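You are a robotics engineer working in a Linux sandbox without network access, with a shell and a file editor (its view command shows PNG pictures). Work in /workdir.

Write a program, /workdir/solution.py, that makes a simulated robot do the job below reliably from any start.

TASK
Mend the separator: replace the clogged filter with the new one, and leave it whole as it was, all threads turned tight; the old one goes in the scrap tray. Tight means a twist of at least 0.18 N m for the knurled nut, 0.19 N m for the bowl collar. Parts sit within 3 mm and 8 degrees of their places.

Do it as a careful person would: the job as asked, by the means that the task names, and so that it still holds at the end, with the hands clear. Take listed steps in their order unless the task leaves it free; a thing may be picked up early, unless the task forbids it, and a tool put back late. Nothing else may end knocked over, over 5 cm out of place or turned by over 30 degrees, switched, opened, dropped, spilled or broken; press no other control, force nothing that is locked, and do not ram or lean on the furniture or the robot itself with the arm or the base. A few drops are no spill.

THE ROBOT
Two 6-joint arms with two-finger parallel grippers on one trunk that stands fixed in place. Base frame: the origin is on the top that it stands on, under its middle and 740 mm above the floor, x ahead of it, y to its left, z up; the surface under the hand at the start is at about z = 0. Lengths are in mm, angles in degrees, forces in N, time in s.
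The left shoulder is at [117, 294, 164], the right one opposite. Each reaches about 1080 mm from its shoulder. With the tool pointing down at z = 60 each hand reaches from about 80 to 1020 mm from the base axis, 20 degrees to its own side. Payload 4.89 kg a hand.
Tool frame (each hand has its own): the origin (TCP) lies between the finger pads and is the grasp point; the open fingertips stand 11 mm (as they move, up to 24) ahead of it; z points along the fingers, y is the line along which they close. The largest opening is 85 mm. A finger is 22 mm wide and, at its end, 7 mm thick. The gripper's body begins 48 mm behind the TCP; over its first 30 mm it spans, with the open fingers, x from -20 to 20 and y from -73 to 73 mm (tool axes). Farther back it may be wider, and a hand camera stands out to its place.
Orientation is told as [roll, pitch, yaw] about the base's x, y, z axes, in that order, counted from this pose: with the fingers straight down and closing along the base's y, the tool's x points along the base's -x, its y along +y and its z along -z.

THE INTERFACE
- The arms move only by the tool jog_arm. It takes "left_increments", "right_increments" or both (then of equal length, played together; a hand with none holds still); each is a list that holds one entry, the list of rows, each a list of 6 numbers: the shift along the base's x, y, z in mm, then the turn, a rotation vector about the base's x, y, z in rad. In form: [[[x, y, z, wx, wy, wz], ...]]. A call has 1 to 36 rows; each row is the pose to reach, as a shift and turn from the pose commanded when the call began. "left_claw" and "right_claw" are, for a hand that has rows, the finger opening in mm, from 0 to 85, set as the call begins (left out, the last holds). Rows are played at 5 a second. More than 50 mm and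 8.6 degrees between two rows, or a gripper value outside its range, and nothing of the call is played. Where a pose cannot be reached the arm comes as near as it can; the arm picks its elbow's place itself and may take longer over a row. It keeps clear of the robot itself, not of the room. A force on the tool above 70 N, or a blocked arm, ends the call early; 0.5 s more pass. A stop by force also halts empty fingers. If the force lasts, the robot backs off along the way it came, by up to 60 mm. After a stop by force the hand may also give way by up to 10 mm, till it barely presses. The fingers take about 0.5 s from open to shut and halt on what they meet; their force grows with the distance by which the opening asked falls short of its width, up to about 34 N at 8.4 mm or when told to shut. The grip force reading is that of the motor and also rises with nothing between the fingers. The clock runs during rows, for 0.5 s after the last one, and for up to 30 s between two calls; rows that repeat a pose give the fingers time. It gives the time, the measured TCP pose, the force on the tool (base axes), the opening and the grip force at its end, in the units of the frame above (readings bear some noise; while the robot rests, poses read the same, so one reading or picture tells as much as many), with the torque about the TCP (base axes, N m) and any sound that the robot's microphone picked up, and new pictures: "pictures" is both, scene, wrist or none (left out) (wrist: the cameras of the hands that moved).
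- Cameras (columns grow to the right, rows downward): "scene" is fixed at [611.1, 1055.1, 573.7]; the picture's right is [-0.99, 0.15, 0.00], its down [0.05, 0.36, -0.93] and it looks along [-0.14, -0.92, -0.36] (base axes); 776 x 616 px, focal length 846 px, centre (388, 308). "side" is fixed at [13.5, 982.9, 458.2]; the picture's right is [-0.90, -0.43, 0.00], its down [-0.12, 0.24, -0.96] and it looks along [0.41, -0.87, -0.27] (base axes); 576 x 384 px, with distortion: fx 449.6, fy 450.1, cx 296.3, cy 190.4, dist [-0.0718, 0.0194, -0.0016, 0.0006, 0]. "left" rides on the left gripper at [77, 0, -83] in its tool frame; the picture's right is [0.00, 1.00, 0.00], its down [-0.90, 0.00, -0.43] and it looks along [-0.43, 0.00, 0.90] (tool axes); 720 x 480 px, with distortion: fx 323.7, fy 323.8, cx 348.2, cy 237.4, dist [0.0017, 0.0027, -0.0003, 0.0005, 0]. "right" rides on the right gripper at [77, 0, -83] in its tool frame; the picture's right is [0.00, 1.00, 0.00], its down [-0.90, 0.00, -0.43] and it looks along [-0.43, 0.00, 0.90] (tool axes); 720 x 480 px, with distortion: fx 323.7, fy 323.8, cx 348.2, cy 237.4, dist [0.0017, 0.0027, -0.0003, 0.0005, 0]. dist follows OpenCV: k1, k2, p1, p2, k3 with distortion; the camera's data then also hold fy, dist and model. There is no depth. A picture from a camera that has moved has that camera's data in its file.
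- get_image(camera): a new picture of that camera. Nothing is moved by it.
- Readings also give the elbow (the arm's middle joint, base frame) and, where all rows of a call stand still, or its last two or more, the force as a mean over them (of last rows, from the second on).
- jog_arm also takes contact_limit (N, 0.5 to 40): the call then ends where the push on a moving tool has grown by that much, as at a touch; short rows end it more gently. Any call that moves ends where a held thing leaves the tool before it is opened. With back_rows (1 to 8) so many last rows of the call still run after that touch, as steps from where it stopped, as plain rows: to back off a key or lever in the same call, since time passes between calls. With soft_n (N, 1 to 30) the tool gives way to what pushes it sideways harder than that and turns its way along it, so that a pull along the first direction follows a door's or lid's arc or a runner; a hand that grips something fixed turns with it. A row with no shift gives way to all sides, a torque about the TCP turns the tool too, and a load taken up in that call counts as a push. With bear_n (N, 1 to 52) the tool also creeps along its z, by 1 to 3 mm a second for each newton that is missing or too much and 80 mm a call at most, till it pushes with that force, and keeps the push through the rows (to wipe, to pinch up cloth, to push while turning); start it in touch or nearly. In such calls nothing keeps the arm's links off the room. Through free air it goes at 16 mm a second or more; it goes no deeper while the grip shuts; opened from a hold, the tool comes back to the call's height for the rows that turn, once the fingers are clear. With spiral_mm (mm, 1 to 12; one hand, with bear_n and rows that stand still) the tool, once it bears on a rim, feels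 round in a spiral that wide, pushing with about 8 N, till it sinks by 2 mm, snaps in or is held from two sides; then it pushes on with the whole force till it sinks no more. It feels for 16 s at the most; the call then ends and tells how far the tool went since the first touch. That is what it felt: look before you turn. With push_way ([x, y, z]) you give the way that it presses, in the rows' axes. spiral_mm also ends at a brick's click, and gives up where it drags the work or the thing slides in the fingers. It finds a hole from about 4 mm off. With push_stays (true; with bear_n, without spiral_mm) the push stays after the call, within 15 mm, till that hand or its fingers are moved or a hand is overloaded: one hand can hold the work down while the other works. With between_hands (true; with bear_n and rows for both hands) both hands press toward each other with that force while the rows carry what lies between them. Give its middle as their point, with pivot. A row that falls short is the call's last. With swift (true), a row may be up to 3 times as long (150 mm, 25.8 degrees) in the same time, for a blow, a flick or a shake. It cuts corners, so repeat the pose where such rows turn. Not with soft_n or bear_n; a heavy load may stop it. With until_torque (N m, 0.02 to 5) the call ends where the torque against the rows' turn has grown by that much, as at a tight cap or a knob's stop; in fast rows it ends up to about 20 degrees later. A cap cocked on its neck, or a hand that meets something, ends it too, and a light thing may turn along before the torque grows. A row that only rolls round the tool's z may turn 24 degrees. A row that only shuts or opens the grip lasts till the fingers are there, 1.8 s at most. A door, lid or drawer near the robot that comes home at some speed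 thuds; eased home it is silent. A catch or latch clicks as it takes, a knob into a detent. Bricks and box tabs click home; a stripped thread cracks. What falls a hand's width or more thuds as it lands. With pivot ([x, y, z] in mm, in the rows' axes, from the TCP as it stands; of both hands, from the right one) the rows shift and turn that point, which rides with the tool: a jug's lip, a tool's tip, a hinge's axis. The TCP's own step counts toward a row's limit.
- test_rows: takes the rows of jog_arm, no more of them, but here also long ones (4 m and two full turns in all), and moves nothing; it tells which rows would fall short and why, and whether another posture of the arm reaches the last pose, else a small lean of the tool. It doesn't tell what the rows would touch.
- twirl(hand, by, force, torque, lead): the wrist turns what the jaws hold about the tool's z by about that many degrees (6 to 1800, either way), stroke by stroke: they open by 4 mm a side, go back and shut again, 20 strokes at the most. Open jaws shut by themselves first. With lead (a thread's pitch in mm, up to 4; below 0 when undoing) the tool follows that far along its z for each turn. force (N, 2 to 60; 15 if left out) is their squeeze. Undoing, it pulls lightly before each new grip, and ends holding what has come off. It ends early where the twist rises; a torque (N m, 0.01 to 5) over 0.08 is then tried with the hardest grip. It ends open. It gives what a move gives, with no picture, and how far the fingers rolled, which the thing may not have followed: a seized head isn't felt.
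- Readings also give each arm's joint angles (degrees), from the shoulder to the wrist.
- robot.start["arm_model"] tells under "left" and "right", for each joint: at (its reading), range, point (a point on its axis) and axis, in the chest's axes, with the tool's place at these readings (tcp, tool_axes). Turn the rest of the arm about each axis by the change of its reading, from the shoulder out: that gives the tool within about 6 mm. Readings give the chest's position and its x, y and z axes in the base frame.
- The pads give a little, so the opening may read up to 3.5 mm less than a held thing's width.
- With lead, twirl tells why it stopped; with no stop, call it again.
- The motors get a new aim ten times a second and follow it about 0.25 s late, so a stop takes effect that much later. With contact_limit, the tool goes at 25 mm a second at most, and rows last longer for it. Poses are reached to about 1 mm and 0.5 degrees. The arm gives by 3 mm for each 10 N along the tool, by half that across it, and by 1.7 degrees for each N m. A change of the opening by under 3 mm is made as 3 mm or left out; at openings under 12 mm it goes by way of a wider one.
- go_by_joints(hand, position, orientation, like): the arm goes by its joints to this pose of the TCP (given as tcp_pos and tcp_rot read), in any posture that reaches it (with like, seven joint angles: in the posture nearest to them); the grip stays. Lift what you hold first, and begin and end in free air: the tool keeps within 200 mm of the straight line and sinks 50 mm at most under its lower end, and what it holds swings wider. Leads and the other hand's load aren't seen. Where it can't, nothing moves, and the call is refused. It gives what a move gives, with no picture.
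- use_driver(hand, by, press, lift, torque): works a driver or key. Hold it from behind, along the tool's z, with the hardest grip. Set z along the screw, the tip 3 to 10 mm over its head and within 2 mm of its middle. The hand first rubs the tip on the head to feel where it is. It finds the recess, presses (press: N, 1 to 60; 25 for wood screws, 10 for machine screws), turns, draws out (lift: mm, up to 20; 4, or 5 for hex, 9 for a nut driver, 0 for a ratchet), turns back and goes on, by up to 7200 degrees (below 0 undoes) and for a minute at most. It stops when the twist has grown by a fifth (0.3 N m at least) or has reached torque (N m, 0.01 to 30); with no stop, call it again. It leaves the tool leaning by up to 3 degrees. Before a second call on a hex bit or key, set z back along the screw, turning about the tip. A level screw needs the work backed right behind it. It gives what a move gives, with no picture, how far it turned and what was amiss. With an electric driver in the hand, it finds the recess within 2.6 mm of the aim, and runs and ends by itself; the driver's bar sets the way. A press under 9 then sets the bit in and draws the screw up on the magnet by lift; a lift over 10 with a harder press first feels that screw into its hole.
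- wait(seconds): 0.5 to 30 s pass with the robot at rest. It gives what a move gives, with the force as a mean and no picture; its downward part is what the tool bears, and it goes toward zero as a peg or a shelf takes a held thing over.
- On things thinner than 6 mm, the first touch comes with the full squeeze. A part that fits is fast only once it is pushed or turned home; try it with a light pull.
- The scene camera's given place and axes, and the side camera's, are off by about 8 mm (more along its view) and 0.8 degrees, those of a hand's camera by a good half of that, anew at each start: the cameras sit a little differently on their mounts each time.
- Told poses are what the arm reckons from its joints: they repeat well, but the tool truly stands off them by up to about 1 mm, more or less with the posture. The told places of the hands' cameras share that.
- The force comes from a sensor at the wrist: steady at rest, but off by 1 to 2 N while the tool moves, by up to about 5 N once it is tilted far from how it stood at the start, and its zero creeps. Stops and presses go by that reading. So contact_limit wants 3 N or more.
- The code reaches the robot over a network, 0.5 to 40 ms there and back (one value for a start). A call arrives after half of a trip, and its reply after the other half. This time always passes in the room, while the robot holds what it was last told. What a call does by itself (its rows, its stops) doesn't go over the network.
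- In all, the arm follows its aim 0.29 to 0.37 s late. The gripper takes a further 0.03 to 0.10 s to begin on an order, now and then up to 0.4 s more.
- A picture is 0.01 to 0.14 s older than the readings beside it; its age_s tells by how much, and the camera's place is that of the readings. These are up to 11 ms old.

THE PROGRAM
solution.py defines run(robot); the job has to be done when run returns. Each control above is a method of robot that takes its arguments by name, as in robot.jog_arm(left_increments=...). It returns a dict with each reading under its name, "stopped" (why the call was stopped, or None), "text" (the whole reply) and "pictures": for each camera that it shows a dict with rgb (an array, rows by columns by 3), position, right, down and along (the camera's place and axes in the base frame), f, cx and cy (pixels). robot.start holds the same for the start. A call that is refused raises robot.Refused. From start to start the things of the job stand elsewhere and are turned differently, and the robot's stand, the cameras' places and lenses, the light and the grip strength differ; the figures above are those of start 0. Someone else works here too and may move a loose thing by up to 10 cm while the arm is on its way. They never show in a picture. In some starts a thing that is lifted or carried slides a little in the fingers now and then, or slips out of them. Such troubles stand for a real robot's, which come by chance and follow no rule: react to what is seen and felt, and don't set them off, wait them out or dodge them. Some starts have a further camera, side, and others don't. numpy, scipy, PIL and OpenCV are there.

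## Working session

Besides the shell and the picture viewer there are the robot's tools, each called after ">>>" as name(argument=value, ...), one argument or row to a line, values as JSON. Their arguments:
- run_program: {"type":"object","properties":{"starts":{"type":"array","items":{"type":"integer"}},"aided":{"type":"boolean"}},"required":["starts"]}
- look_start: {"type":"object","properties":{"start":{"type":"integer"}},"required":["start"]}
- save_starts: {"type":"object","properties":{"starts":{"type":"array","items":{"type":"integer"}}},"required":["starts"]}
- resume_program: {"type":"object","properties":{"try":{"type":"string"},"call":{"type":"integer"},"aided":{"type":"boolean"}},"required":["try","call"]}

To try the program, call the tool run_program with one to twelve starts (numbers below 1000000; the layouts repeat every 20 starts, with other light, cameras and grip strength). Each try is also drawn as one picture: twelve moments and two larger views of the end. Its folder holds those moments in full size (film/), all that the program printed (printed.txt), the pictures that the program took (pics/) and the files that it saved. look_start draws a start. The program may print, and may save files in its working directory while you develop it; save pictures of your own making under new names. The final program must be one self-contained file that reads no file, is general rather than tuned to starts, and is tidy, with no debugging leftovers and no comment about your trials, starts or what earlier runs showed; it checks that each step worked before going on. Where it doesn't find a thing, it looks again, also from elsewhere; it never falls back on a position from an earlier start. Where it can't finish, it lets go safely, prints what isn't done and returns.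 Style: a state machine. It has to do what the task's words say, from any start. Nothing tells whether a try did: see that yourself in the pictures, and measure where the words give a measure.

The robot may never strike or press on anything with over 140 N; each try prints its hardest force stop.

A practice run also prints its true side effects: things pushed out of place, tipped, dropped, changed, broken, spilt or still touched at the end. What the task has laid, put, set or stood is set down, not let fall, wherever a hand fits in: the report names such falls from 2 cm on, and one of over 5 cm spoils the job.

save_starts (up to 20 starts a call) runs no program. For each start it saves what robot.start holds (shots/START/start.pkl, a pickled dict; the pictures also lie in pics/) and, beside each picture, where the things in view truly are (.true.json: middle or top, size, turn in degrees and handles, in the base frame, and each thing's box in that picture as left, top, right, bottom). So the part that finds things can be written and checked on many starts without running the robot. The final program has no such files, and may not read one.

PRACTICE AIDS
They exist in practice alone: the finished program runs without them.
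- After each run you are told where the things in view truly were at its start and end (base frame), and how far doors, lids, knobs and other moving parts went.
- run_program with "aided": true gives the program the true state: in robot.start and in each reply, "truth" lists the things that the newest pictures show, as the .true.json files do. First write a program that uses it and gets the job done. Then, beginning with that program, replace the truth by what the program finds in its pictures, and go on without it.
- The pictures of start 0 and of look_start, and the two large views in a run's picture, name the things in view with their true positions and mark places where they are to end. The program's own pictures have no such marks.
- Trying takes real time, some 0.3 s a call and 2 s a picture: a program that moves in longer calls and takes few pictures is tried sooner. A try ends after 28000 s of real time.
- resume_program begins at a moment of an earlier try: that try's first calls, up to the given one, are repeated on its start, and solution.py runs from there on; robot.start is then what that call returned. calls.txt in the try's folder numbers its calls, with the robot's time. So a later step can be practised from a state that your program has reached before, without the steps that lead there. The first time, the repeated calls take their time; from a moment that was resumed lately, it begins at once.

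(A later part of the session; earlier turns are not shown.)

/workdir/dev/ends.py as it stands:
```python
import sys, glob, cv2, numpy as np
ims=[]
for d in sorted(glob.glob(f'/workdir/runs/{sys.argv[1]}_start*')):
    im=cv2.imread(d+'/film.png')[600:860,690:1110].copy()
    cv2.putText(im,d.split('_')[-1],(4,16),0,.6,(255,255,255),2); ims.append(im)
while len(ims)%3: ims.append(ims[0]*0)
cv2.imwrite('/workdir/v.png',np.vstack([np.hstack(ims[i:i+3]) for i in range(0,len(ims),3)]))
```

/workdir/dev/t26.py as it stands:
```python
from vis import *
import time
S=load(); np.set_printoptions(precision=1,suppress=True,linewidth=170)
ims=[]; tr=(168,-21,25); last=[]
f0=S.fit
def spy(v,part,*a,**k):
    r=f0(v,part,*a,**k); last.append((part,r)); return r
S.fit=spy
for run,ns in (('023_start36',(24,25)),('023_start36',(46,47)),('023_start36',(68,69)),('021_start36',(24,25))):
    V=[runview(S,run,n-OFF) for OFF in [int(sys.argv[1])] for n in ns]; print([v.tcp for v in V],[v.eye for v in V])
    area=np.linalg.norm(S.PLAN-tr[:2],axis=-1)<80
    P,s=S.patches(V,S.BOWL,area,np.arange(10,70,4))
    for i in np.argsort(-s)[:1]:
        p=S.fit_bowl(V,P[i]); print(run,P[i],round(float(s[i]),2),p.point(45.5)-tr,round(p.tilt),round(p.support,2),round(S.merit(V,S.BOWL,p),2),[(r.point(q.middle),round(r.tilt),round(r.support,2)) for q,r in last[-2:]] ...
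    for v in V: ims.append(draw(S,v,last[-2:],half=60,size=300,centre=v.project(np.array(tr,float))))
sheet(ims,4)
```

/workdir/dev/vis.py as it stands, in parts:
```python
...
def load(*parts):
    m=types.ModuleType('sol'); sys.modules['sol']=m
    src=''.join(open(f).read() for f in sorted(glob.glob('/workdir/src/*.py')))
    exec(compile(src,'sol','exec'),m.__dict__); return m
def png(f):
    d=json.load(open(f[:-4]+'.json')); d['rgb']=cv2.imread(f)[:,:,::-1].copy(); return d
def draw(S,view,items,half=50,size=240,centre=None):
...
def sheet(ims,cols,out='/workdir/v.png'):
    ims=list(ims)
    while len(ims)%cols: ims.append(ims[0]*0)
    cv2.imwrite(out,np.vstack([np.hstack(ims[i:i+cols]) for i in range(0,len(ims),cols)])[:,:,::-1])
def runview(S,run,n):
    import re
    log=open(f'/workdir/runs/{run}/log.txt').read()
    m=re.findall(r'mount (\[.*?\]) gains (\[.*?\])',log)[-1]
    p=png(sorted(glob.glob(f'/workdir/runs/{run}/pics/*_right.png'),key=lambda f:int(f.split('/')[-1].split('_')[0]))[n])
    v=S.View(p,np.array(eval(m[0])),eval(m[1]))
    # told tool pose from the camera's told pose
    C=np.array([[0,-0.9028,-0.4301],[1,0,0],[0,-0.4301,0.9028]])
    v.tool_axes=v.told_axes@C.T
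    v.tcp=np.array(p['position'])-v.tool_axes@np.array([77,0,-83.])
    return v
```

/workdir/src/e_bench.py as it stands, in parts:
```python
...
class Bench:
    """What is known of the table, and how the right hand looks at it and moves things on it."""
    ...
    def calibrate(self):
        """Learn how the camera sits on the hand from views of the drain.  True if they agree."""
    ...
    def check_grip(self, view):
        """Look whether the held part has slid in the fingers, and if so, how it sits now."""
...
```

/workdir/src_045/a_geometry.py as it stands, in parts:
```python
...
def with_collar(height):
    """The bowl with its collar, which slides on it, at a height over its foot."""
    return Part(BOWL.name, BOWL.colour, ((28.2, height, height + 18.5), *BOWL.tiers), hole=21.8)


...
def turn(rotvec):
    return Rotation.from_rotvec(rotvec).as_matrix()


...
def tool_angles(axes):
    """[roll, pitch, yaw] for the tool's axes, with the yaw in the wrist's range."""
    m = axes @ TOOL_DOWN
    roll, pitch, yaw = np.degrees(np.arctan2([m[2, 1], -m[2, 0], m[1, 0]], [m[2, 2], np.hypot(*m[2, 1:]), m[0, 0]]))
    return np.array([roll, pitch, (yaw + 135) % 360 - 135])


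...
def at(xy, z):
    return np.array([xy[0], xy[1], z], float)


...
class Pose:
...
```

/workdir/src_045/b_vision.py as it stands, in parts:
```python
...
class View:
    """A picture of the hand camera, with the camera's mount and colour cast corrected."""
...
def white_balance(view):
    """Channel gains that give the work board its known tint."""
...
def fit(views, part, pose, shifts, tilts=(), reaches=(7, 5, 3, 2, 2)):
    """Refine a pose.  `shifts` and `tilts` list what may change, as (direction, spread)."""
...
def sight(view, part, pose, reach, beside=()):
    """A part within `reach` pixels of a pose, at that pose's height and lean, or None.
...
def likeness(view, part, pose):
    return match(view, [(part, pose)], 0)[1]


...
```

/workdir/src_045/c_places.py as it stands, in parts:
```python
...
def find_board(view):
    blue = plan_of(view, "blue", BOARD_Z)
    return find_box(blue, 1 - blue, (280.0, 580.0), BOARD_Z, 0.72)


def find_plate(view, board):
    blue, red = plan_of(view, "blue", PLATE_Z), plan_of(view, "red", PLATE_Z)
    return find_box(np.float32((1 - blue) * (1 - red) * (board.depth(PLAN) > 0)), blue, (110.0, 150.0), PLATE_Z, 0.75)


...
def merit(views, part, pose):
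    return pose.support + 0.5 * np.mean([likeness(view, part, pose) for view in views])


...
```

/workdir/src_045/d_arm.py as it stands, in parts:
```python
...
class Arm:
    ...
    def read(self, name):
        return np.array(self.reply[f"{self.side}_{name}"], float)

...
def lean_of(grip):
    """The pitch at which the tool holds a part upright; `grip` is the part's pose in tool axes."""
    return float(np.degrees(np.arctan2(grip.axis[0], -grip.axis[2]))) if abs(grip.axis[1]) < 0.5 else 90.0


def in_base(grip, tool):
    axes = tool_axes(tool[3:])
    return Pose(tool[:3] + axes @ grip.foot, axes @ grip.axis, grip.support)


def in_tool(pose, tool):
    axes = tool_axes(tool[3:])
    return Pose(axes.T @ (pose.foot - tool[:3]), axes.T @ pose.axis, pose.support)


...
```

>>> run_program(
  starts=[120345,234566,345687,456708,567829,678950,789071,890192,901203,112234,223357,334479],
)

```text
start 120345: the program ran to its end; ended at 1090 s after 547 calls; force stops 0; side effects: none; picture: runs/047_start120345/film.png
truly, at the start (base frame, mm): vane ring middle [390.0, 45.0, 72.0], turned -90.0 degrees; new filter middle [297.0, -14.0, 22.0], turned 140.0 degrees; baffle disc middle [390.0, 45.0, 108.0], turned -86.0 degrees; separator bowl middle [390.0, 45.0, 108.0], turned -90.0 degrees; knurled nut middle [390.0, 45.0, 119.0], turned -90.0 degrees; bowl collar middle [390.0, 45.0, 62.0], turned -90.0 degrees; clogged filter middle [390.0, 45.0, 90.0], turned -90.0 degrees; trap scrap top [450.0, -175.0, 12.0], turned -90.0 degrees; scrap tray middle [450.0, -175.0, 19.0], turned -90.0 degrees; separator leaflet middle [649.0, 56.0, 133.0], turned -89.0 degrees; separator head middle [390.0, 45.0, 68.0], turned -90.0 degrees;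 work board middle [390.0, 45.0, 4.0], turned -90.0 degrees
truly, at the end (base frame, mm): vane ring middle [387.0, 43.0, 72.0], turned -91.0 degrees; new filter middle [387.0, 43.0, 90.0], turned 121.0 degrees; baffle disc middle [387.0, 43.0, 108.0], turned -108.0 degrees; separator bowl middle [387.0, 43.0, 107.0], turned -84.0 degrees; knurled nut middle [387.0, 42.0, 119.0], turned 6.0 degrees; bowl collar middle [387.0, 42.0, 61.0], turned -13.0 degrees; clogged filter middle [448.0, -175.0, 26.0], turned -90.0 degrees; trap scrap top [450.0, -174.0, 12.0], turned -90.0 degrees; separator head middle [387.0, 42.0, 68.0], turned -90.0 degrees; work board middle [390.0, 46.0, 4.0], turned -90.0 degrees; separator leaflet middle [649.0, 56.0, 133.0], turned -89.0 degrees; scrap tray middle [450.0, -174.0, 19.0], turned -90.0 degrees
In fit_filter: the part has slipped from the fingers
In fit_baffle: the part has slipped from the fingers
The knurled nut is tight at 0.32 N m.
The bowl collar is tight at 0.36 N m.
The separator is mended and the clogged filter is in the scrap tray.

start 234566: the program ran to its end; ended at 956 s after 462 calls; force stops 0; side effects: none; picture: runs/047_start234566/film.png
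truly, at the start (base frame, mm): vane ring middle [390.0, -5.0, 72.0], turned -90.0 degrees; new filter middle [330.0, -136.0, 22.0], turned 45.0 degrees; baffle disc middle [390.0, -5.0, 108.0], turned -86.0 degrees; separator bowl middle [390.0, -5.0, 108.0], turned -90.0 degrees; knurled nut middle [390.0, -5.0, 119.0], turned -90.0 degrees; bowl collar middle [390.0, -5.0, 62.0], turned -90.0 degrees; clogged filter middle [390.0, -5.0, 90.0], turned -90.0 degrees; trap scrap top [450.0, -225.0, 12.0], turned -90.0 degrees; separator leaflet middle [655.0, -3.0, 133.0], turned -91.0 degrees; scrap tray middle [450.0, -225.0, 19.0], turned -90.0 degrees; separator head middle [390.0, -5.0, 68.0], turned -90.0 degrees; work board middle [390.0, -5.0, 4.0], turned -90.0 degrees
truly, at the end (base frame, mm): vane ring middle [389.0, -6.0, 72.0], turned -92.0 degrees; new filter middle [389.0, -6.0, 90.0], turned 43.0 degrees; baffle disc middle [389.0, -6.0, 108.0], turned -75.0 degrees; separator bowl middle [389.0, -6.0, 107.0], turned -90.0 degrees; knurled nut middle [389.0, -6.0, 119.0], turned -26.0 degrees; bowl collar middle [389.0, -6.0, 61.0], turned -13.0 degrees; clogged filter middle [449.0, -225.0, 26.0], turned -96.0 degrees; trap scrap top [450.0, -225.0, 12.0], turned -90.0 degrees; separator head middle [389.0, -6.0, 68.0], turned -91.0 degrees; work board middle [390.0, -5.0, 4.0], turned -90.0 degrees; separator leaflet middle [655.0, -3.0, 133.0], turned -91.0 degrees; scrap tray middle [450.0, -225.0, 19.0], turned -90.0 degrees
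The knurled nut is tight at 0.31 N m.
The bowl collar is tight at 0.70 N m.
The separator is mended and the clogged filter is in the scrap tray.

start 345687: the program ran to its end; ended at 955 s after 487 calls; force stops 0; side effects: none; picture: runs/047_start345687/film.png
truly, at the start (base frame, mm): vane ring middle [290.0, 45.0, 72.0], turned -90.0 degrees; new filter middle [192.0, 33.0, 22.0], turned 151.0 degrees; baffle disc middle [290.0, 45.0, 108.0], turned -86.0 degrees; separator bowl middle [290.0, 45.0, 108.0], turned -90.0 degrees; knurled nut middle [290.0, 45.0, 119.0], turned -90.0 degrees; bowl collar middle [290.0, 45.0, 62.0], turned -90.0 degrees; clogged filter middle [290.0, 45.0, 90.0], turned -90.0 degrees; trap scrap top [350.0, -175.0, 12.0], turned -90.0 degrees; separator leaflet middle [556.0, 58.0, 133.0], turned -91.0 degrees; scrap tray middle [350.0, -175.0, 19.0], turned -90.0 degrees
truly, at the end (base frame, mm): vane ring middle [290.0, 44.0, 72.0], turned -92.0 degrees; new filter middle [289.0, 45.0, 90.0], turned 149.0 degrees; baffle disc middle [289.0, 45.0, 108.0], turned -168.0 degrees; separator bowl middle [290.0, 45.0, 107.0], turned -91.0 degrees; knurled nut middle [290.0, 45.0, 119.0], turned 3.0 degrees; bowl collar middle [290.0, 45.0, 61.0], turned -31.0 degrees; clogged filter middle [350.0, -174.0, 26.0], turned -91.0 degrees; trap scrap top [350.0, -174.0, 12.0], turned -90.0 degrees; separator head middle [290.0, 45.0, 68.0], turned -90.0 degrees; work board middle [290.0, 46.0, 4.0], turned -90.0 degrees; separator leaflet middle [556.0, 58.0, 133.0], turned -91.0 degrees; scrap tray middle [350.0, -174.0, 19.0], turned -90.0 degrees
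The knurled nut is tight at 0.33 N m.
The bowl collar is tight at 0.50 N m.
The separator is mended and the clogged filter is in the scrap tray.

start 456708: the program ran to its end; ended at 931 s after 453 calls; force stops 0; side effects: none; picture: runs/047_start456708/film.png
truly, at the start (base frame, mm): vane ring middle [390.0, 95.0, 72.0], turned -90.0 degrees; new filter middle [252.0, -84.0, 22.0], turned 27.0 degrees; baffle disc middle [390.0, 95.0, 108.0], turned -86.0 degrees; separator bowl middle [390.0, 95.0, 108.0], turned -90.0 degrees; knurled nut middle [390.0, 95.0, 119.0], turned -90.0 degrees; bowl collar middle [390.0, 95.0, 62.0], turned -90.0 degrees; clogged filter middle [390.0, 95.0, 90.0], turned -90.0 degrees; trap scrap top [393.0, -76.0, 12.0], turned -164.0 degrees; scrap tray middle [393.0, -76.0, 19.0], turned -164.0 degrees; separator leaflet middle [648.0, 107.0, 133.0], turned -90.0 degrees; separator head middle [390.0, 95.0, 68.0], turned -90.0 degrees; work board middle [390.0, 95.0, 4.0], turned -90.0 degrees
truly, at the end (base frame, mm): vane ring middle [390.0, 94.0, 72.0], turned -91.0 degrees; new filter middle [389.0, 94.0, 90.0], turned 25.0 degrees; baffle disc middle [390.0, 94.0, 108.0], turned -74.0 degrees; separator bowl middle [390.0, 95.0, 107.0], turned -90.0 degrees; knurled nut middle [390.0, 94.0, 119.0], turned -10.0 degrees; bowl collar middle [390.0, 94.0, 61.0], turned -23.0 degrees; clogged filter middle [393.0, -75.0, 26.0], turned -90.0 degrees; trap scrap top [394.0, -76.0, 12.0], turned -164.0 degrees; separator head middle [390.0, 94.0, 68.0], turned -90.0 degrees; work board middle [391.0, 95.0, 4.0], turned -90.0 degrees; separator leaflet middle [648.0, 107.0, 133.0], turned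 -90.0 degrees; scrap tray middle [394.0, -76.0, 19.0], turned -164.0 degrees
The knurled nut is tight at 0.36 N m.
The bowl collar is tight at 0.38 N m.
The separator is mended and the clogged filter is in the scrap tray.

start 567829: the program ran to its end; ended at 921 s after 452 calls; force stops 0; side effects: none; picture: runs/047_start567829/film.png
truly, at the start (base frame, mm): vane ring middle [340.0, 45.0, 72.0], turned -90.0 degrees; new filter middle [285.0, -128.0, 22.0], turned -127.0 degrees; baffle disc middle [340.0, 45.0, 108.0], turned -86.0 degrees; separator bowl middle [340.0, 45.0, 108.0], turned -90.0 degrees; knurled nut middle [340.0, 45.0, 119.0], turned -90.0 degrees; bowl collar middle [340.0, 45.0, 62.0], turned -90.0 degrees; clogged filter middle [340.0, 45.0, 90.0], turned -90.0 degrees; trap scrap top [400.0, -175.0, 12.0], turned -90.0 degrees; separator leaflet middle [602.0, 61.0, 133.0], turned -89.0 degrees; scrap tray middle [400.0, -175.0, 19.0], turned -90.0 degrees
truly, at the end (base frame, mm): vane ring middle [341.0, 43.0, 72.0], turned -91.0 degrees; new filter middle [340.0, 43.0, 90.0], turned -129.0 degrees; baffle disc middle [341.0, 43.0, 108.0], turned -72.0 degrees; separator bowl middle [340.0, 44.0, 107.0], turned -90.0 degrees; knurled nut middle [340.0, 44.0, 119.0], turned -8.0 degrees; bowl collar middle [340.0, 44.0, 61.0], turned -11.0 degrees; clogged filter middle [399.0, -176.0, 26.0], turned -90.0 degrees; trap scrap top [401.0, -175.0, 12.0], turned -90.0 degrees; separator head middle [340.0, 44.0, 68.0], turned -90.0 degrees; work board middle [341.0, 45.0, 4.0], turned -90.0 degrees; separator leaflet middle [602.0, 61.0, 133.0], turned -89.0 degrees; scrap tray middle [401.0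, -175.0, 19.0], turned -90.0 degrees
The knurled nut is tight at 0.39 N m.
The bowl collar is tight at 0.50 N m.
The separator is mended and the clogged filter is in the scrap tray.

start 678950: the program ran to its end; ended at 994 s after 490 calls; force stops 0; side effects: none; picture: runs/047_start678950/film.png
truly, at the start (base frame, mm): vane ring middle [390.0, 95.0, 72.0], turned -90.0 degrees; new filter middle [235.0, -36.0, 17.0], turned -73.0 degrees; baffle disc middle [390.0, 95.0, 108.0], turned -85.0 degrees; separator bowl middle [390.0, 95.0, 108.0], turned -90.0 degrees; knurled nut middle [390.0, 95.0, 119.0], turned -90.0 degrees; bowl collar middle [390.0, 95.0, 62.0], turned -90.0 degrees; clogged filter middle [390.0, 95.0, 90.0], turned -90.0 degrees; trap scrap top [401.0, -56.0, 12.0], turned 169.0 degrees; separator leaflet middle [648.0, 58.0, 133.0], turned -91.0 degrees; scrap tray middle [401.0, -56.0, 19.0], turned 169.0 degrees; separator head middle [390.0, 95.0, 68.0], turned -90.0 degrees; work board middle [390.0, 95.0, 4.0], turned -90.0 degrees
truly, at the end (base frame, mm): vane ring middle [388.0, 93.0, 72.0], turned -91.0 degrees; new filter middle [388.0, 93.0, 90.0], turned -74.0 degrees; baffle disc middle [388.0, 93.0, 108.0], turned -72.0 degrees; separator bowl middle [389.0, 93.0, 107.0], turned -89.0 degrees; knurled nut middle [389.0, 93.0, 119.0], turned -9.0 degrees; bowl collar middle [389.0, 93.0, 61.0], turned -12.0 degrees; clogged filter middle [401.0, -60.0, 26.0], turned -22.0 degrees; trap scrap top [401.0, -59.0, 12.0], turned 169.0 degrees; separator head middle [389.0, 93.0, 68.0], turned -90.0 degrees; work board middle [391.0, 95.0, 4.0], turned -90.0 degrees; scrap tray middle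 [401.0, -59.0, 19.0], turned 169.0 degrees; separator leaflet middle [648.0, 58.0, 133.0], turned -91.0 degrees
In scrap_filter: the part has slipped from the fingers
The knurled nut is tight at 0.36 N m.
The bowl collar is tight at 0.70 N m.
The separator is mended and the clogged filter is in the scrap tray.

start 789071: the program ran to its end; ended at 1058 s after 541 calls; force stops 0; side effects: none; picture: runs/047_start789071/film.png
truly, at the start (base frame, mm): vane ring middle [390.0, -5.0, 72.0], turned -90.0 degrees; new filter middle [262.0, -165.0, 22.0], turned 124.0 degrees; baffle disc middle [390.0, -5.0, 108.0], turned -86.0 degrees; separator bowl middle [390.0, -5.0, 108.0], turned -90.0 degrees; knurled nut middle [390.0, -5.0, 119.0], turned -90.0 degrees; bowl collar middle [390.0, -5.0, 62.0], turned -90.0 degrees; clogged filter middle [390.0, -5.0, 90.0], turned -90.0 degrees; trap scrap top [349.0, -173.0, 12.0], turned -8.0 degrees; separator leaflet middle [643.0, 4.0, 133.0], turned -90.0 degrees; separator head middle [390.0, -5.0, 68.0], turned -90.0 degrees; work board middle [390.0, -5.0, 4.0], turned -90.0 degrees
truly, at the end (base frame, mm): vane ring middle [390.0, -6.0, 72.0], turned -91.0 degrees; new filter middle [389.0, -6.0, 90.0], turned 125.0 degrees; baffle disc middle [389.0, -6.0, 108.0], turned -73.0 degrees; separator bowl middle [389.0, -6.0, 107.0], turned -90.0 degrees; knurled nut middle [390.0, -6.0, 119.0], turned -165.0 degrees; bowl collar middle [390.0, -6.0, 61.0], turned -13.0 degrees; clogged filter middle [348.0, -174.0, 26.0], turned -90.0 degrees; trap scrap top [349.0, -173.0, 12.0], turned -8.0 degrees; separator head middle [390.0, -6.0, 68.0], turned -90.0 degrees; work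 board middle [390.0, -5.0, 4.0], turned -90.0 degrees; separator leaflet middle [643.0, 4.0, 133.0], turned -90.0 degrees; scrap tray middle [349.0, -173.0, 19.0], turned -8.0 degrees
In fit_filter: the part has slipped from the fingers
In fit_filter: the part has slipped from the fingers
The knurled nut is tight at 0.43 N m.
The bowl collar is tight at 0.38 N m.
The separator is mended and the clogged filter is in the scrap tray.

start 890192: the program ran to its end; ended at 1244 s after 661 calls; force stops 0; side effects: none; picture: runs/047_start890192/film.png
truly, at the start (base frame, mm): vane ring middle [390.0, -5.0, 72.0], turned -90.0 degrees; new filter middle [267.0, -151.0, 22.0], turned 170.0 degrees; baffle disc middle [390.0, -5.0, 108.0], turned -86.0 degrees; separator bowl middle [390.0, -5.0, 108.0], turned -90.0 degrees; knurled nut middle [390.0, -5.0, 119.0], turned -90.0 degrees; bowl collar middle [390.0, -5.0, 62.0], turned -90.0 degrees; clogged filter middle [390.0, -5.0, 90.0], turned -90.0 degrees; trap scrap top [450.0, -225.0, 12.0], turned -90.0 degrees; scrap tray middle [450.0, -225.0, 19.0], turned -90.0 degrees; separator leaflet middle [655.0, -20.0, 133.0], turned -89.0 degrees; separator head middle [390.0, -5.0, 68.0], turned -90.0 degrees; work board middle [390.0, -5.0, 4.0], turned -90.0 degrees
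truly, at the end (base frame, mm): vane ring middle [390.0, -6.0, 72.0], turned -91.0 degrees; new filter middle [389.0, -5.0, 90.0], turned 168.0 degrees; baffle disc middle [389.0, -6.0, 108.0], turned -85.0 degrees; separator bowl middle [389.0, -6.0, 107.0], turned -89.0 degrees; knurled nut middle [389.0, -6.0, 119.0], turned -155.0 degrees; bowl collar middle [389.0, -6.0, 61.0], turned -50.0 degrees; clogged filter middle [450.0, -225.0, 26.0], turned -90.0 degrees; trap scrap top [450.0, -225.0, 12.0], turned -90.0 degrees; separator head middle [389.0, -6.0, 68.0], turned -90.0 degrees; work board middle [390.0, -5.0, 4.0], turned -90.0 degrees; separator leaflet middle [655.0, -20.0, 133.0], turned -89.0 degrees; scrap tray middle [450.0, -225.0, 19.0], turned -90.0 degrees
In remove_nut: the part has slipped from the fingers
The knurled nut is tight at 0.36 N m.
In fit_bowl: the bowl does not go on
The bowl collar is tight at 0.49 N m.
The separator is mended and the clogged filter is in the scrap tray.

start 901203: the program ran to its end; ended at 953 s after 466 calls; force stops 0; side effects: none; picture: runs/047_start901203/film.png
truly, at the start (base frame, mm): vane ring middle [390.0, 145.0, 72.0], turned -90.0 degrees; new filter middle [236.0, -40.0, 18.0], turned 125.0 degrees; baffle disc middle [390.0, 145.0, 108.0], turned -85.0 degrees; separator bowl middle [390.0, 145.0, 108.0], turned -90.0 degrees; knurled nut middle [390.0, 145.0, 119.0], turned -90.0 degrees; bowl collar middle [390.0, 145.0, 62.0], turned -90.0 degrees; clogged filter middle [390.0, 145.0, 90.0], turned -90.0 degrees; trap scrap top [450.0, -75.0, 12.0], turned -90.0 degrees; scrap tray middle [450.0, -75.0, 19.0], turned -90.0 degrees; separator head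 middle [390.0, 145.0, 68.0], turned -90.0 degrees; separator leaflet middle [653.0, 172.0, 133.0], turned -90.0 degrees; work board middle [390.0, 145.0, 4.0], turned -90.0 degrees
truly, at the end (base frame, mm): vane ring middle [388.0, 142.0, 72.0], turned -92.0 degrees; new filter middle [388.0, 142.0, 90.0], turned 125.0 degrees; baffle disc middle [387.0, 142.0, 108.0], turned -85.0 degrees; separator bowl middle [387.0, 142.0, 107.0], turned -91.0 degrees; knurled nut middle [387.0, 142.0, 119.0], turned 3.0 degrees; bowl collar middle [387.0, 142.0, 61.0], turned -20.0 degrees; clogged filter middle [449.0, -75.0, 26.0], turned -90.0 degrees; trap scrap top [450.0, -75.0, 12.0], turned -90.0 degrees; separator head middle [387.0, 142.0, 68.0], turned -90.0 degrees; work board middle [390.0, 145.0, 4.0], turned -90.0 degrees; separator leaflet middle [653.0, 172.0, 133.0], turned -90.0 degrees; scrap tray middle [450.0, -75.0, 19.0], turned -90.0 degrees
The knurled nut is tight at 0.42 N m.
The bowl collar is tight at 0.65 N m.
The separator is mended and the clogged filter is in the scrap tray.

start 112234: the program ran to its end; ended at 923 s after 465 calls; force stops 0; side effects: none; picture: runs/047_start112234/film.png
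truly, at the start (base frame, mm): vane ring middle [390.0, 45.0, 72.0], turned -90.0 degrees; new filter middle [304.0, 74.0, 22.0], turned -99.0 degrees; baffle disc middle [390.0, 45.0, 108.0], turned -86.0 degrees; separator bowl middle [390.0, 45.0, 108.0], turned -90.0 degrees; knurled nut middle [390.0, 45.0, 119.0], turned -90.0 degrees; bowl collar middle [390.0, 45.0, 62.0], turned -90.0 degrees; clogged filter middle [390.0, 45.0, 90.0], turned -90.0 degrees; trap scrap top [450.0, -175.0, 12.0], turned -90.0 degrees; scrap tray middle [450.0, -175.0, 19.0], turned -90.0 degrees; separator leaflet middle [653.0, 19.0, 133.0], turned -91.0 degrees; separator head middle [390.0, 45.0, 68.0], turned -90.0 degrees; work board middle [390.0, 45.0, 4.0], turned -90.0 degrees
truly, at the end (base frame, mm): vane ring middle [390.0, 45.0, 72.0], turned -92.0 degrees; new filter middle [390.0, 45.0, 90.0], turned -102.0 degrees; baffle disc middle [390.0, 44.0, 108.0], turned -74.0 degrees; separator bowl middle [389.0, 44.0, 107.0], turned -90.0 degrees; knurled nut middle [390.0, 44.0, 119.0], turned -10.0 degrees; bowl collar middle [390.0, 44.0, 61.0], turned -15.0 degrees; clogged filter middle [449.0, -176.0, 26.0], turned -90.0 degrees; trap scrap top [450.0, -175.0, 12.0], turned -90.0 degrees; separator head middle [390.0, 44.0, 68.0], turned -91.0 degrees; work board middle [390.0, 45.0, 4.0], turned -90.0 degrees; separator leaflet middle [653.0, 19.0, 133.0], turned -91.0 degrees; scrap tray middle [450.0, -175.0, 19.0], turned -90.0 degrees
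The knurled nut is tight at 0.35 N m.
The bowl collar is tight at 0.87 N m.
The separator is mended and the clogged filter is in the scrap tray.

start 223357: the program ran to its end; ended at 943 s after 451 calls; force stops 0; side effects: none; picture: runs/047_start223357/film.png
truly, at the start (base frame, mm): vane ring middle [390.0, 45.0, 72.0], turned -90.0 degrees; new filter middle [335.0, -134.0, 22.0], turned 95.0 degrees; baffle disc middle [390.0, 45.0, 108.0], turned -86.0 degrees; separator bowl middle [390.0, 45.0, 108.0], turned -90.0 degrees; knurled nut middle [390.0, 45.0, 119.0], turned -90.0 degrees; bowl collar middle [390.0, 45.0, 62.0], turned -90.0 degrees; clogged filter middle [390.0, 45.0, 90.0], turned -90.0 degrees; trap scrap top [450.0, -175.0, 12.0], turned -90.0 degrees; scrap tray middle [450.0, -175.0, 19.0], turned -90.0 degrees; separator leaflet middle [650.0, 45.0, 133.0], turned -90.0 degrees; separator head middle [390.0, 45.0, 68.0], turned -90.0 degrees
truly, at the end (base frame, mm): vane ring middle [390.0, 44.0, 72.0], turned -92.0 degrees; new filter middle [390.0, 44.0, 90.0], turned 93.0 degrees; baffle disc middle [390.0, 44.0, 108.0], turned -90.0 degrees; separator bowl middle [390.0, 44.0, 107.0], turned -90.0 degrees; knurled nut middle [390.0, 44.0, 119.0], turned -10.0 degrees; bowl collar middle [390.0, 44.0, 61.0], turned -20.0 degrees; clogged filter middle [450.0, -176.0, 26.0], turned -91.0 degrees; trap scrap top [450.0, -175.0, 12.0], turned -90.0 degrees; separator head middle [390.0, 44.0, 68.0], turned -90.0 degrees; work board middle [390.0, 45.0, 4.0], turned -90.0 degrees; separator leaflet middle [650.0, 45.0, 133.0], turned -90.0 degrees; scrap tray middle [450.0, -175.0, 19.0],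 turned -90.0 degrees
The knurled nut is tight at 0.36 N m.
The bowl collar is tight at 0.85 N m.
The separator is mended and the clogged filter is in the scrap tray.

start 334479: the program ran to its end; ended at 1034 s after 499 calls; force stops 0; side effects: none; picture: runs/047_start334479/film.png
truly, at the start (base frame, mm): vane ring middle [340.0, 95.0, 72.0], turned -90.0 degrees; new filter middle [267.0, -101.0, 22.0], turned -177.0 degrees; baffle disc middle [340.0, 95.0, 108.0], turned -86.0 degrees; separator bowl middle [340.0, 95.0, 108.0], turned -90.0 degrees; knurled nut middle [340.0, 95.0, 119.0], turned -90.0 degrees; bowl collar middle [340.0, 95.0, 62.0], turned -90.0 degrees; clogged filter middle [340.0, 95.0, 90.0], turned -90.0 degrees; trap scrap top [400.0, -125.0, 12.0], turned -90.0 degrees; separator leaflet middle [600.0, 95.0, 133.0], turned -90.0 degrees; scrap tray middle [400.0, -125.0, 19.0], turned -90.0 degrees; separator head middle [340.0, 95.0, 68.0], turned -90.0 degrees; work board middle [340.0, 95.0, 4.0], turned -90.0 degrees
truly, at the end (base frame, mm): vane ring middle [338.0, 93.0, 72.0], turned -91.0 degrees; new filter middle [339.0, 92.0, 90.0], turned -179.0 degrees; baffle disc middle [338.0, 93.0, 108.0], turned -88.0 degrees; separator bowl middle [338.0, 92.0, 107.0], turned -89.0 degrees; knurled nut middle [338.0, 92.0, 119.0], turned -1.0 degrees; bowl collar middle [338.0, 92.0, 61.0], turned -21.0 degrees; clogged filter middle [398.0, -124.0, 26.0], turned -89.0 degrees; trap scrap top [400.0, -125.0, 12.0], turned -90.0 degrees; separator head middle [338.0, 92.0, 68.0], turned -90.0 degrees; work board middle [340.0, 95.0, 4.0], turned -90.0 degrees; separator leaflet middle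 [600.0, 95.0, 133.0], turned -90.0 degrees; scrap tray middle [400.0, -125.0, 19.0], turned -90.0 degrees
In remove_bowl: the part has slipped from the fingers
The knurled nut is tight at 0.32 N m.
In fit_bowl: the part has slipped from the fingers
The bowl collar is tight at 0.52 N m.
The separator is mended and the clogged filter is in the scrap tray.
```

```bash
cd /workdir && python3 dev/ends.py 047 && cp v.png v2.png && cd dev && cat > t34.py <<'E'
from vis import *
S=load(); np.set_printoptions(precision=1,suppress=True,linewidth=200)
run='/workdir/runs/047_start890192'
fs=sorted(glob.glob(f'{run}/pics/*_right.png'),key=lambda f:int(f.split('/')[-1].split('_')[0]))
P=[png(f) for f in fs[1:10]]; n=next(i for i in range(5,9) if P[i]['right'][1]>.9)
g=S.white_balance(S.View(P[0])); v=S.View(P[0],None,g); hub=S.find_plate(v,S.find_board(v)).centre
views=[S.View(p,None,g) for p in P[1:n+1]]
see=lambda v,r: S.sight(v,S.BOWL,S.Pose(S.at(hub,62.5),S.UP),r,[(S.NUT,S.Pose(S.at(hub,113),S.UP))])
hub=see(views[0],32).foot[:2]
m,hub,miss=S.calibrate(*zip(*[(v,d) for v in views if (d:=see(v,32))])); print(m,hub,miss)
C=np.array([[0,-0.9028,-0.4301],[1,0,0],[0,-0.4301,0.9028]])
ims=[]
for i in range(len(fs)-26,len(fs)-5):
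    p=png(fs[i]); v=S.View(p,m,g); ax=v.told_axes@C.T; tcp=np.array(p['position'])-ax@np.array([77,0,-83.])
    k=int(fs[i].split('/')[-1][:3])-i
    print(i,'call',k,tcp,S.tool_angles(ax)[1:])
    im=cv2.resize(p['rgb'][60:480,150:550],(200,210)); cv2.putText(im,str(i),(2,14),0,.5,(255,255,0),1); ims.append(im)
sheet(ims,7)
E
python3 t34.py
```

```text
[-2.7 -0.4 -0.6  0.  -0.   0. ] [390.3  -5. ] [0.1 0.3 0.3 0.5 0.3 0.6 0.9]
74 call 398 [389.6  -5.1 169.5] [-0.1 90.8]
75 call 399 [389.8  -4.5 170.1] [-0.1 -0.1]
76 call 401 [391.8 160.1 198.4] [ 0.3 -0.1]
77 call 403 [391.7 159.9 198.3] [ 0.1 90. ]
78 call 405 [392.1 159.2 144.4] [0.1 0.2]
79 call 410 [429.8  -4.3 207.2] [-0.2 -0.2]
80 call 429 [429.1  -5.  225.8] [-0.2  0.3]
81 call 449 [428.7  -4.6 226.2] [0.2 0.4]
82 call 468 [429.3  -5.1 226.5] [-0.1 -0.1]
83 call 490 [389.6  -4.1 224.1] [-0.3 -0.1]
84 call 491 [389.3 160.  108.3] [-1.5  0.3]
85 call 494 [388.2 160.4 172.2] [-1.5 -0.2]
86 call 496 [392.4 159.  198. ] [ 0.  -0.2]
87 call 498 [391.7 159.9 198.3] [-0.  90.2]
88 call 502 [434.6 159.7 197.8] [ 0.1 -0.1]
89 call 504 [434.4 159.4 198.4] [ 0.1 89.9]
90 call 507 [434.5 159.2 144.6] [-0.3  0.3]
91 call 511 [428.9  -4.7 208.8] [ 0.1 -0.1]
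92 call 520 [388.4  -5.4 190.5] [-0.1 90.3]
93 call 521 [388.8  -4.6 191.3] [-0.1  0. ]
94 call 522 [388.8  -4.6 191.3] [-0.1  0. ]
```

View /workdir/v.png

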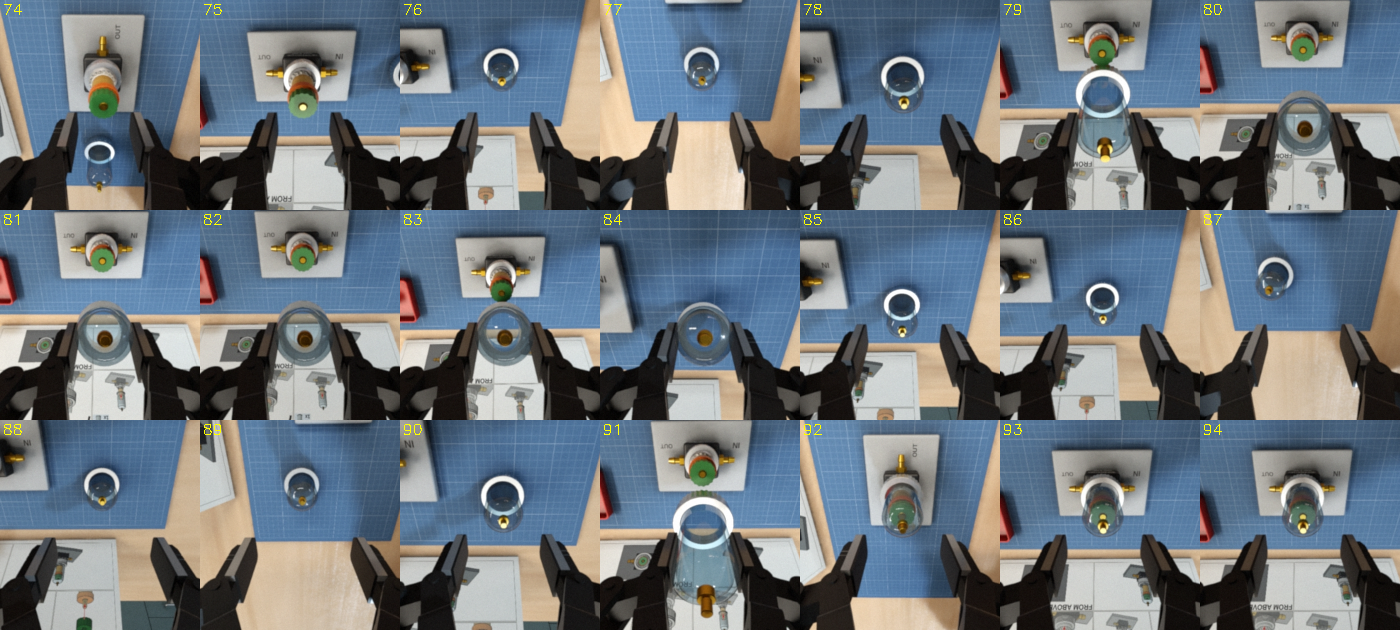

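View /workdir/v2.png

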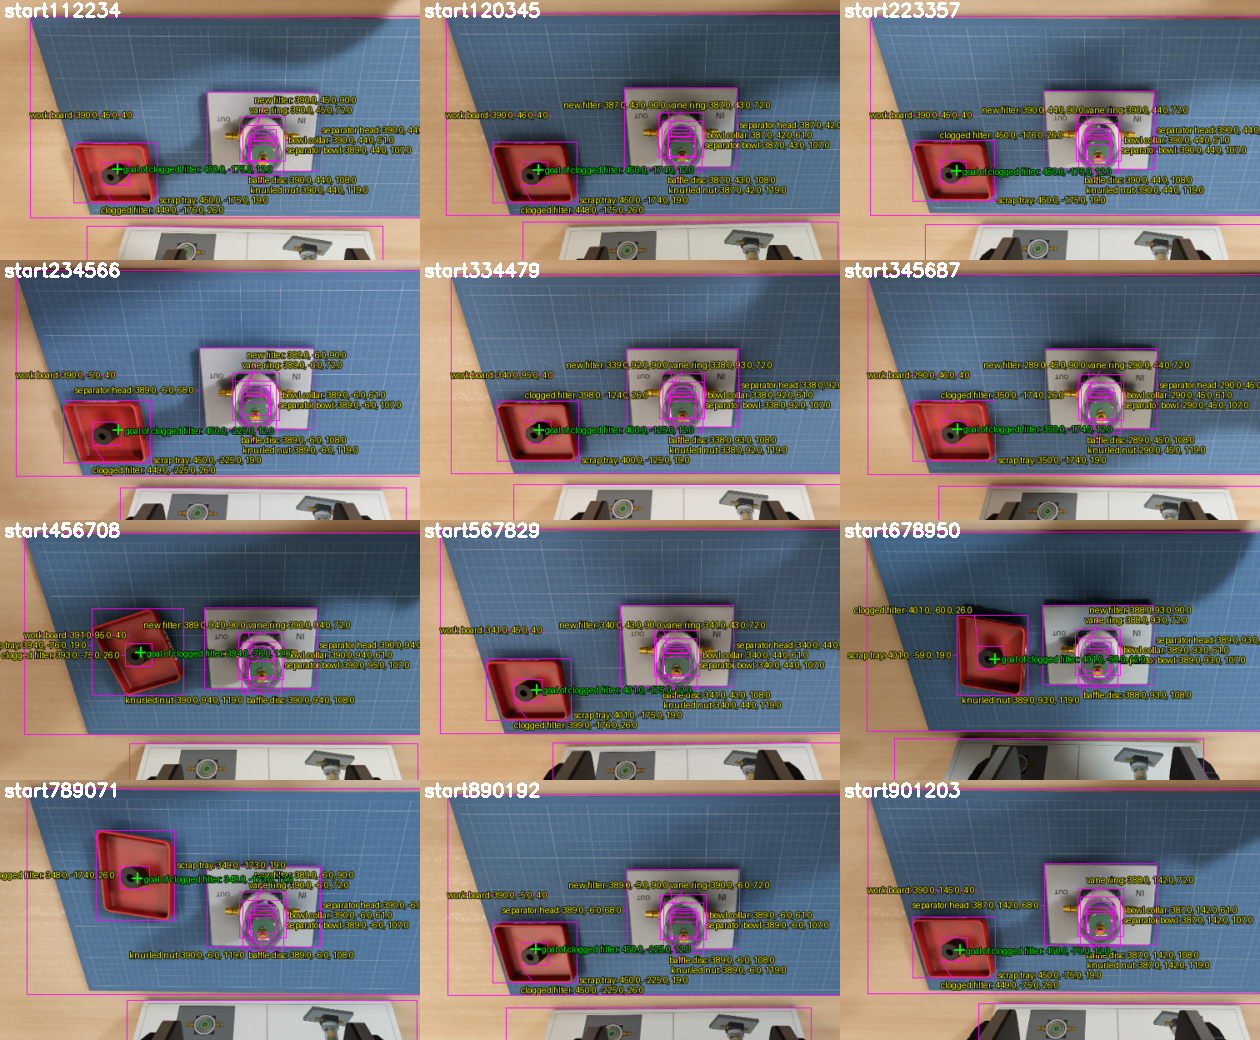

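```bash
cd /workdir/dev && python3 - <<'E'
s=open('t34.py').read()
s=s[:s.index('ims=[]')]+'''ims=[]
import time
class R: pass
b=S.Bench.__new__(S.Bench); b.arm=R(); b.held=S.BOWL
nominal=lambda: S.Pose(np.array([0,0,56.]),-S.UP); b.grip=nominal(); shape=S.with_collar(-10)
for i in (79,80,84,91):
    p=png(fs[i]); v=S.View(p,m,g); ax=v.told_axes@C.T; tool=np.r_[np.array(p['position'])-ax@np.array([77,0,-83.]),S.tool_angles(ax)]
    if i==91: b.grip=nominal()
    b.arm.measured=lambda:tool; t=time.time(); b.check_grip(v); t=time.time()-t
    x,y,z=ax.T; T=[]
    for lean in range(-45,46,15):
      for aside in (0,-6,6):
        for out in (0,7,14,21,28):
            a=S.turn([0,np.radians(lean),0])@-S.UP
            T.append(S.fit([v],shape,S.in_base(S.Pose(np.array([aside,0,14.])-(42+out)*a,a),tool),((x,3.),(y,.5),(z,3.)),[(y,6.)]))
    T.sort(key=lambda q:-S.merit([v],S.BOWL,q))
    print(i,'program',b.grip.foot,round(S.lean_of(b.grip),1),f'{t:.2f}s','| wide',[(S.in_tool(q,tool).foot,round(S.lean_of(S.in_tool(q,tool)),1),round(q.support,2),round(S.likeness(v,S.BOWL,q),2)) for q in T[:2]])
    ims+=[draw(S,v,[(shape,q)],half=130,size=300,centre=(350,290)) for q in (S.in_base(b.grip,tool),T[0])]
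sheet(ims,4)
'''
open('t35.py','w').write(s)
E
python3 t35.py
```

```text
[-2.7 -0.4 -0.6  0.  -0.   0. ] [390.3  -5. ] [0.1 0.3 0.3 0.5 0.3 0.6 0.9]
79 program [ 0.1 -0.  74.4] -1.7 0.11s | wide [(array([-1. , -0.1, 76.4]), 0.6, 0.95, 0.91), (array([-0.9, -0.1, 76.3]), 0.6, 0.95, 0.91)]
80 program [ 0.1 -0.  74.4] -1.7 0.12s | wide [(array([-36.3,  -0. ,  69.1]), 33.8, 0.52, 0.77), (array([-27.6,  -0.2,  69.9]), 28.6, 0.5, 0.76)]
84 program [ 0.1 -0.  74.4] -1.7 0.11s | wide [(array([-30.1,  -0. ,  70.2]), 30.5, 0.48, 0.85), (array([-27.9,  -0.2,  65.3]), 31.1, 0.52, 0.77)]
91 program [ 0.  0. 56.] -0.0 0.12s | wide [(array([-0.7, -0.1, 56.3]), 0.1, 0.85, 0.86), (array([-1.2, -0.2, 57. ]), 1.1, 0.75, 0.65)]
```

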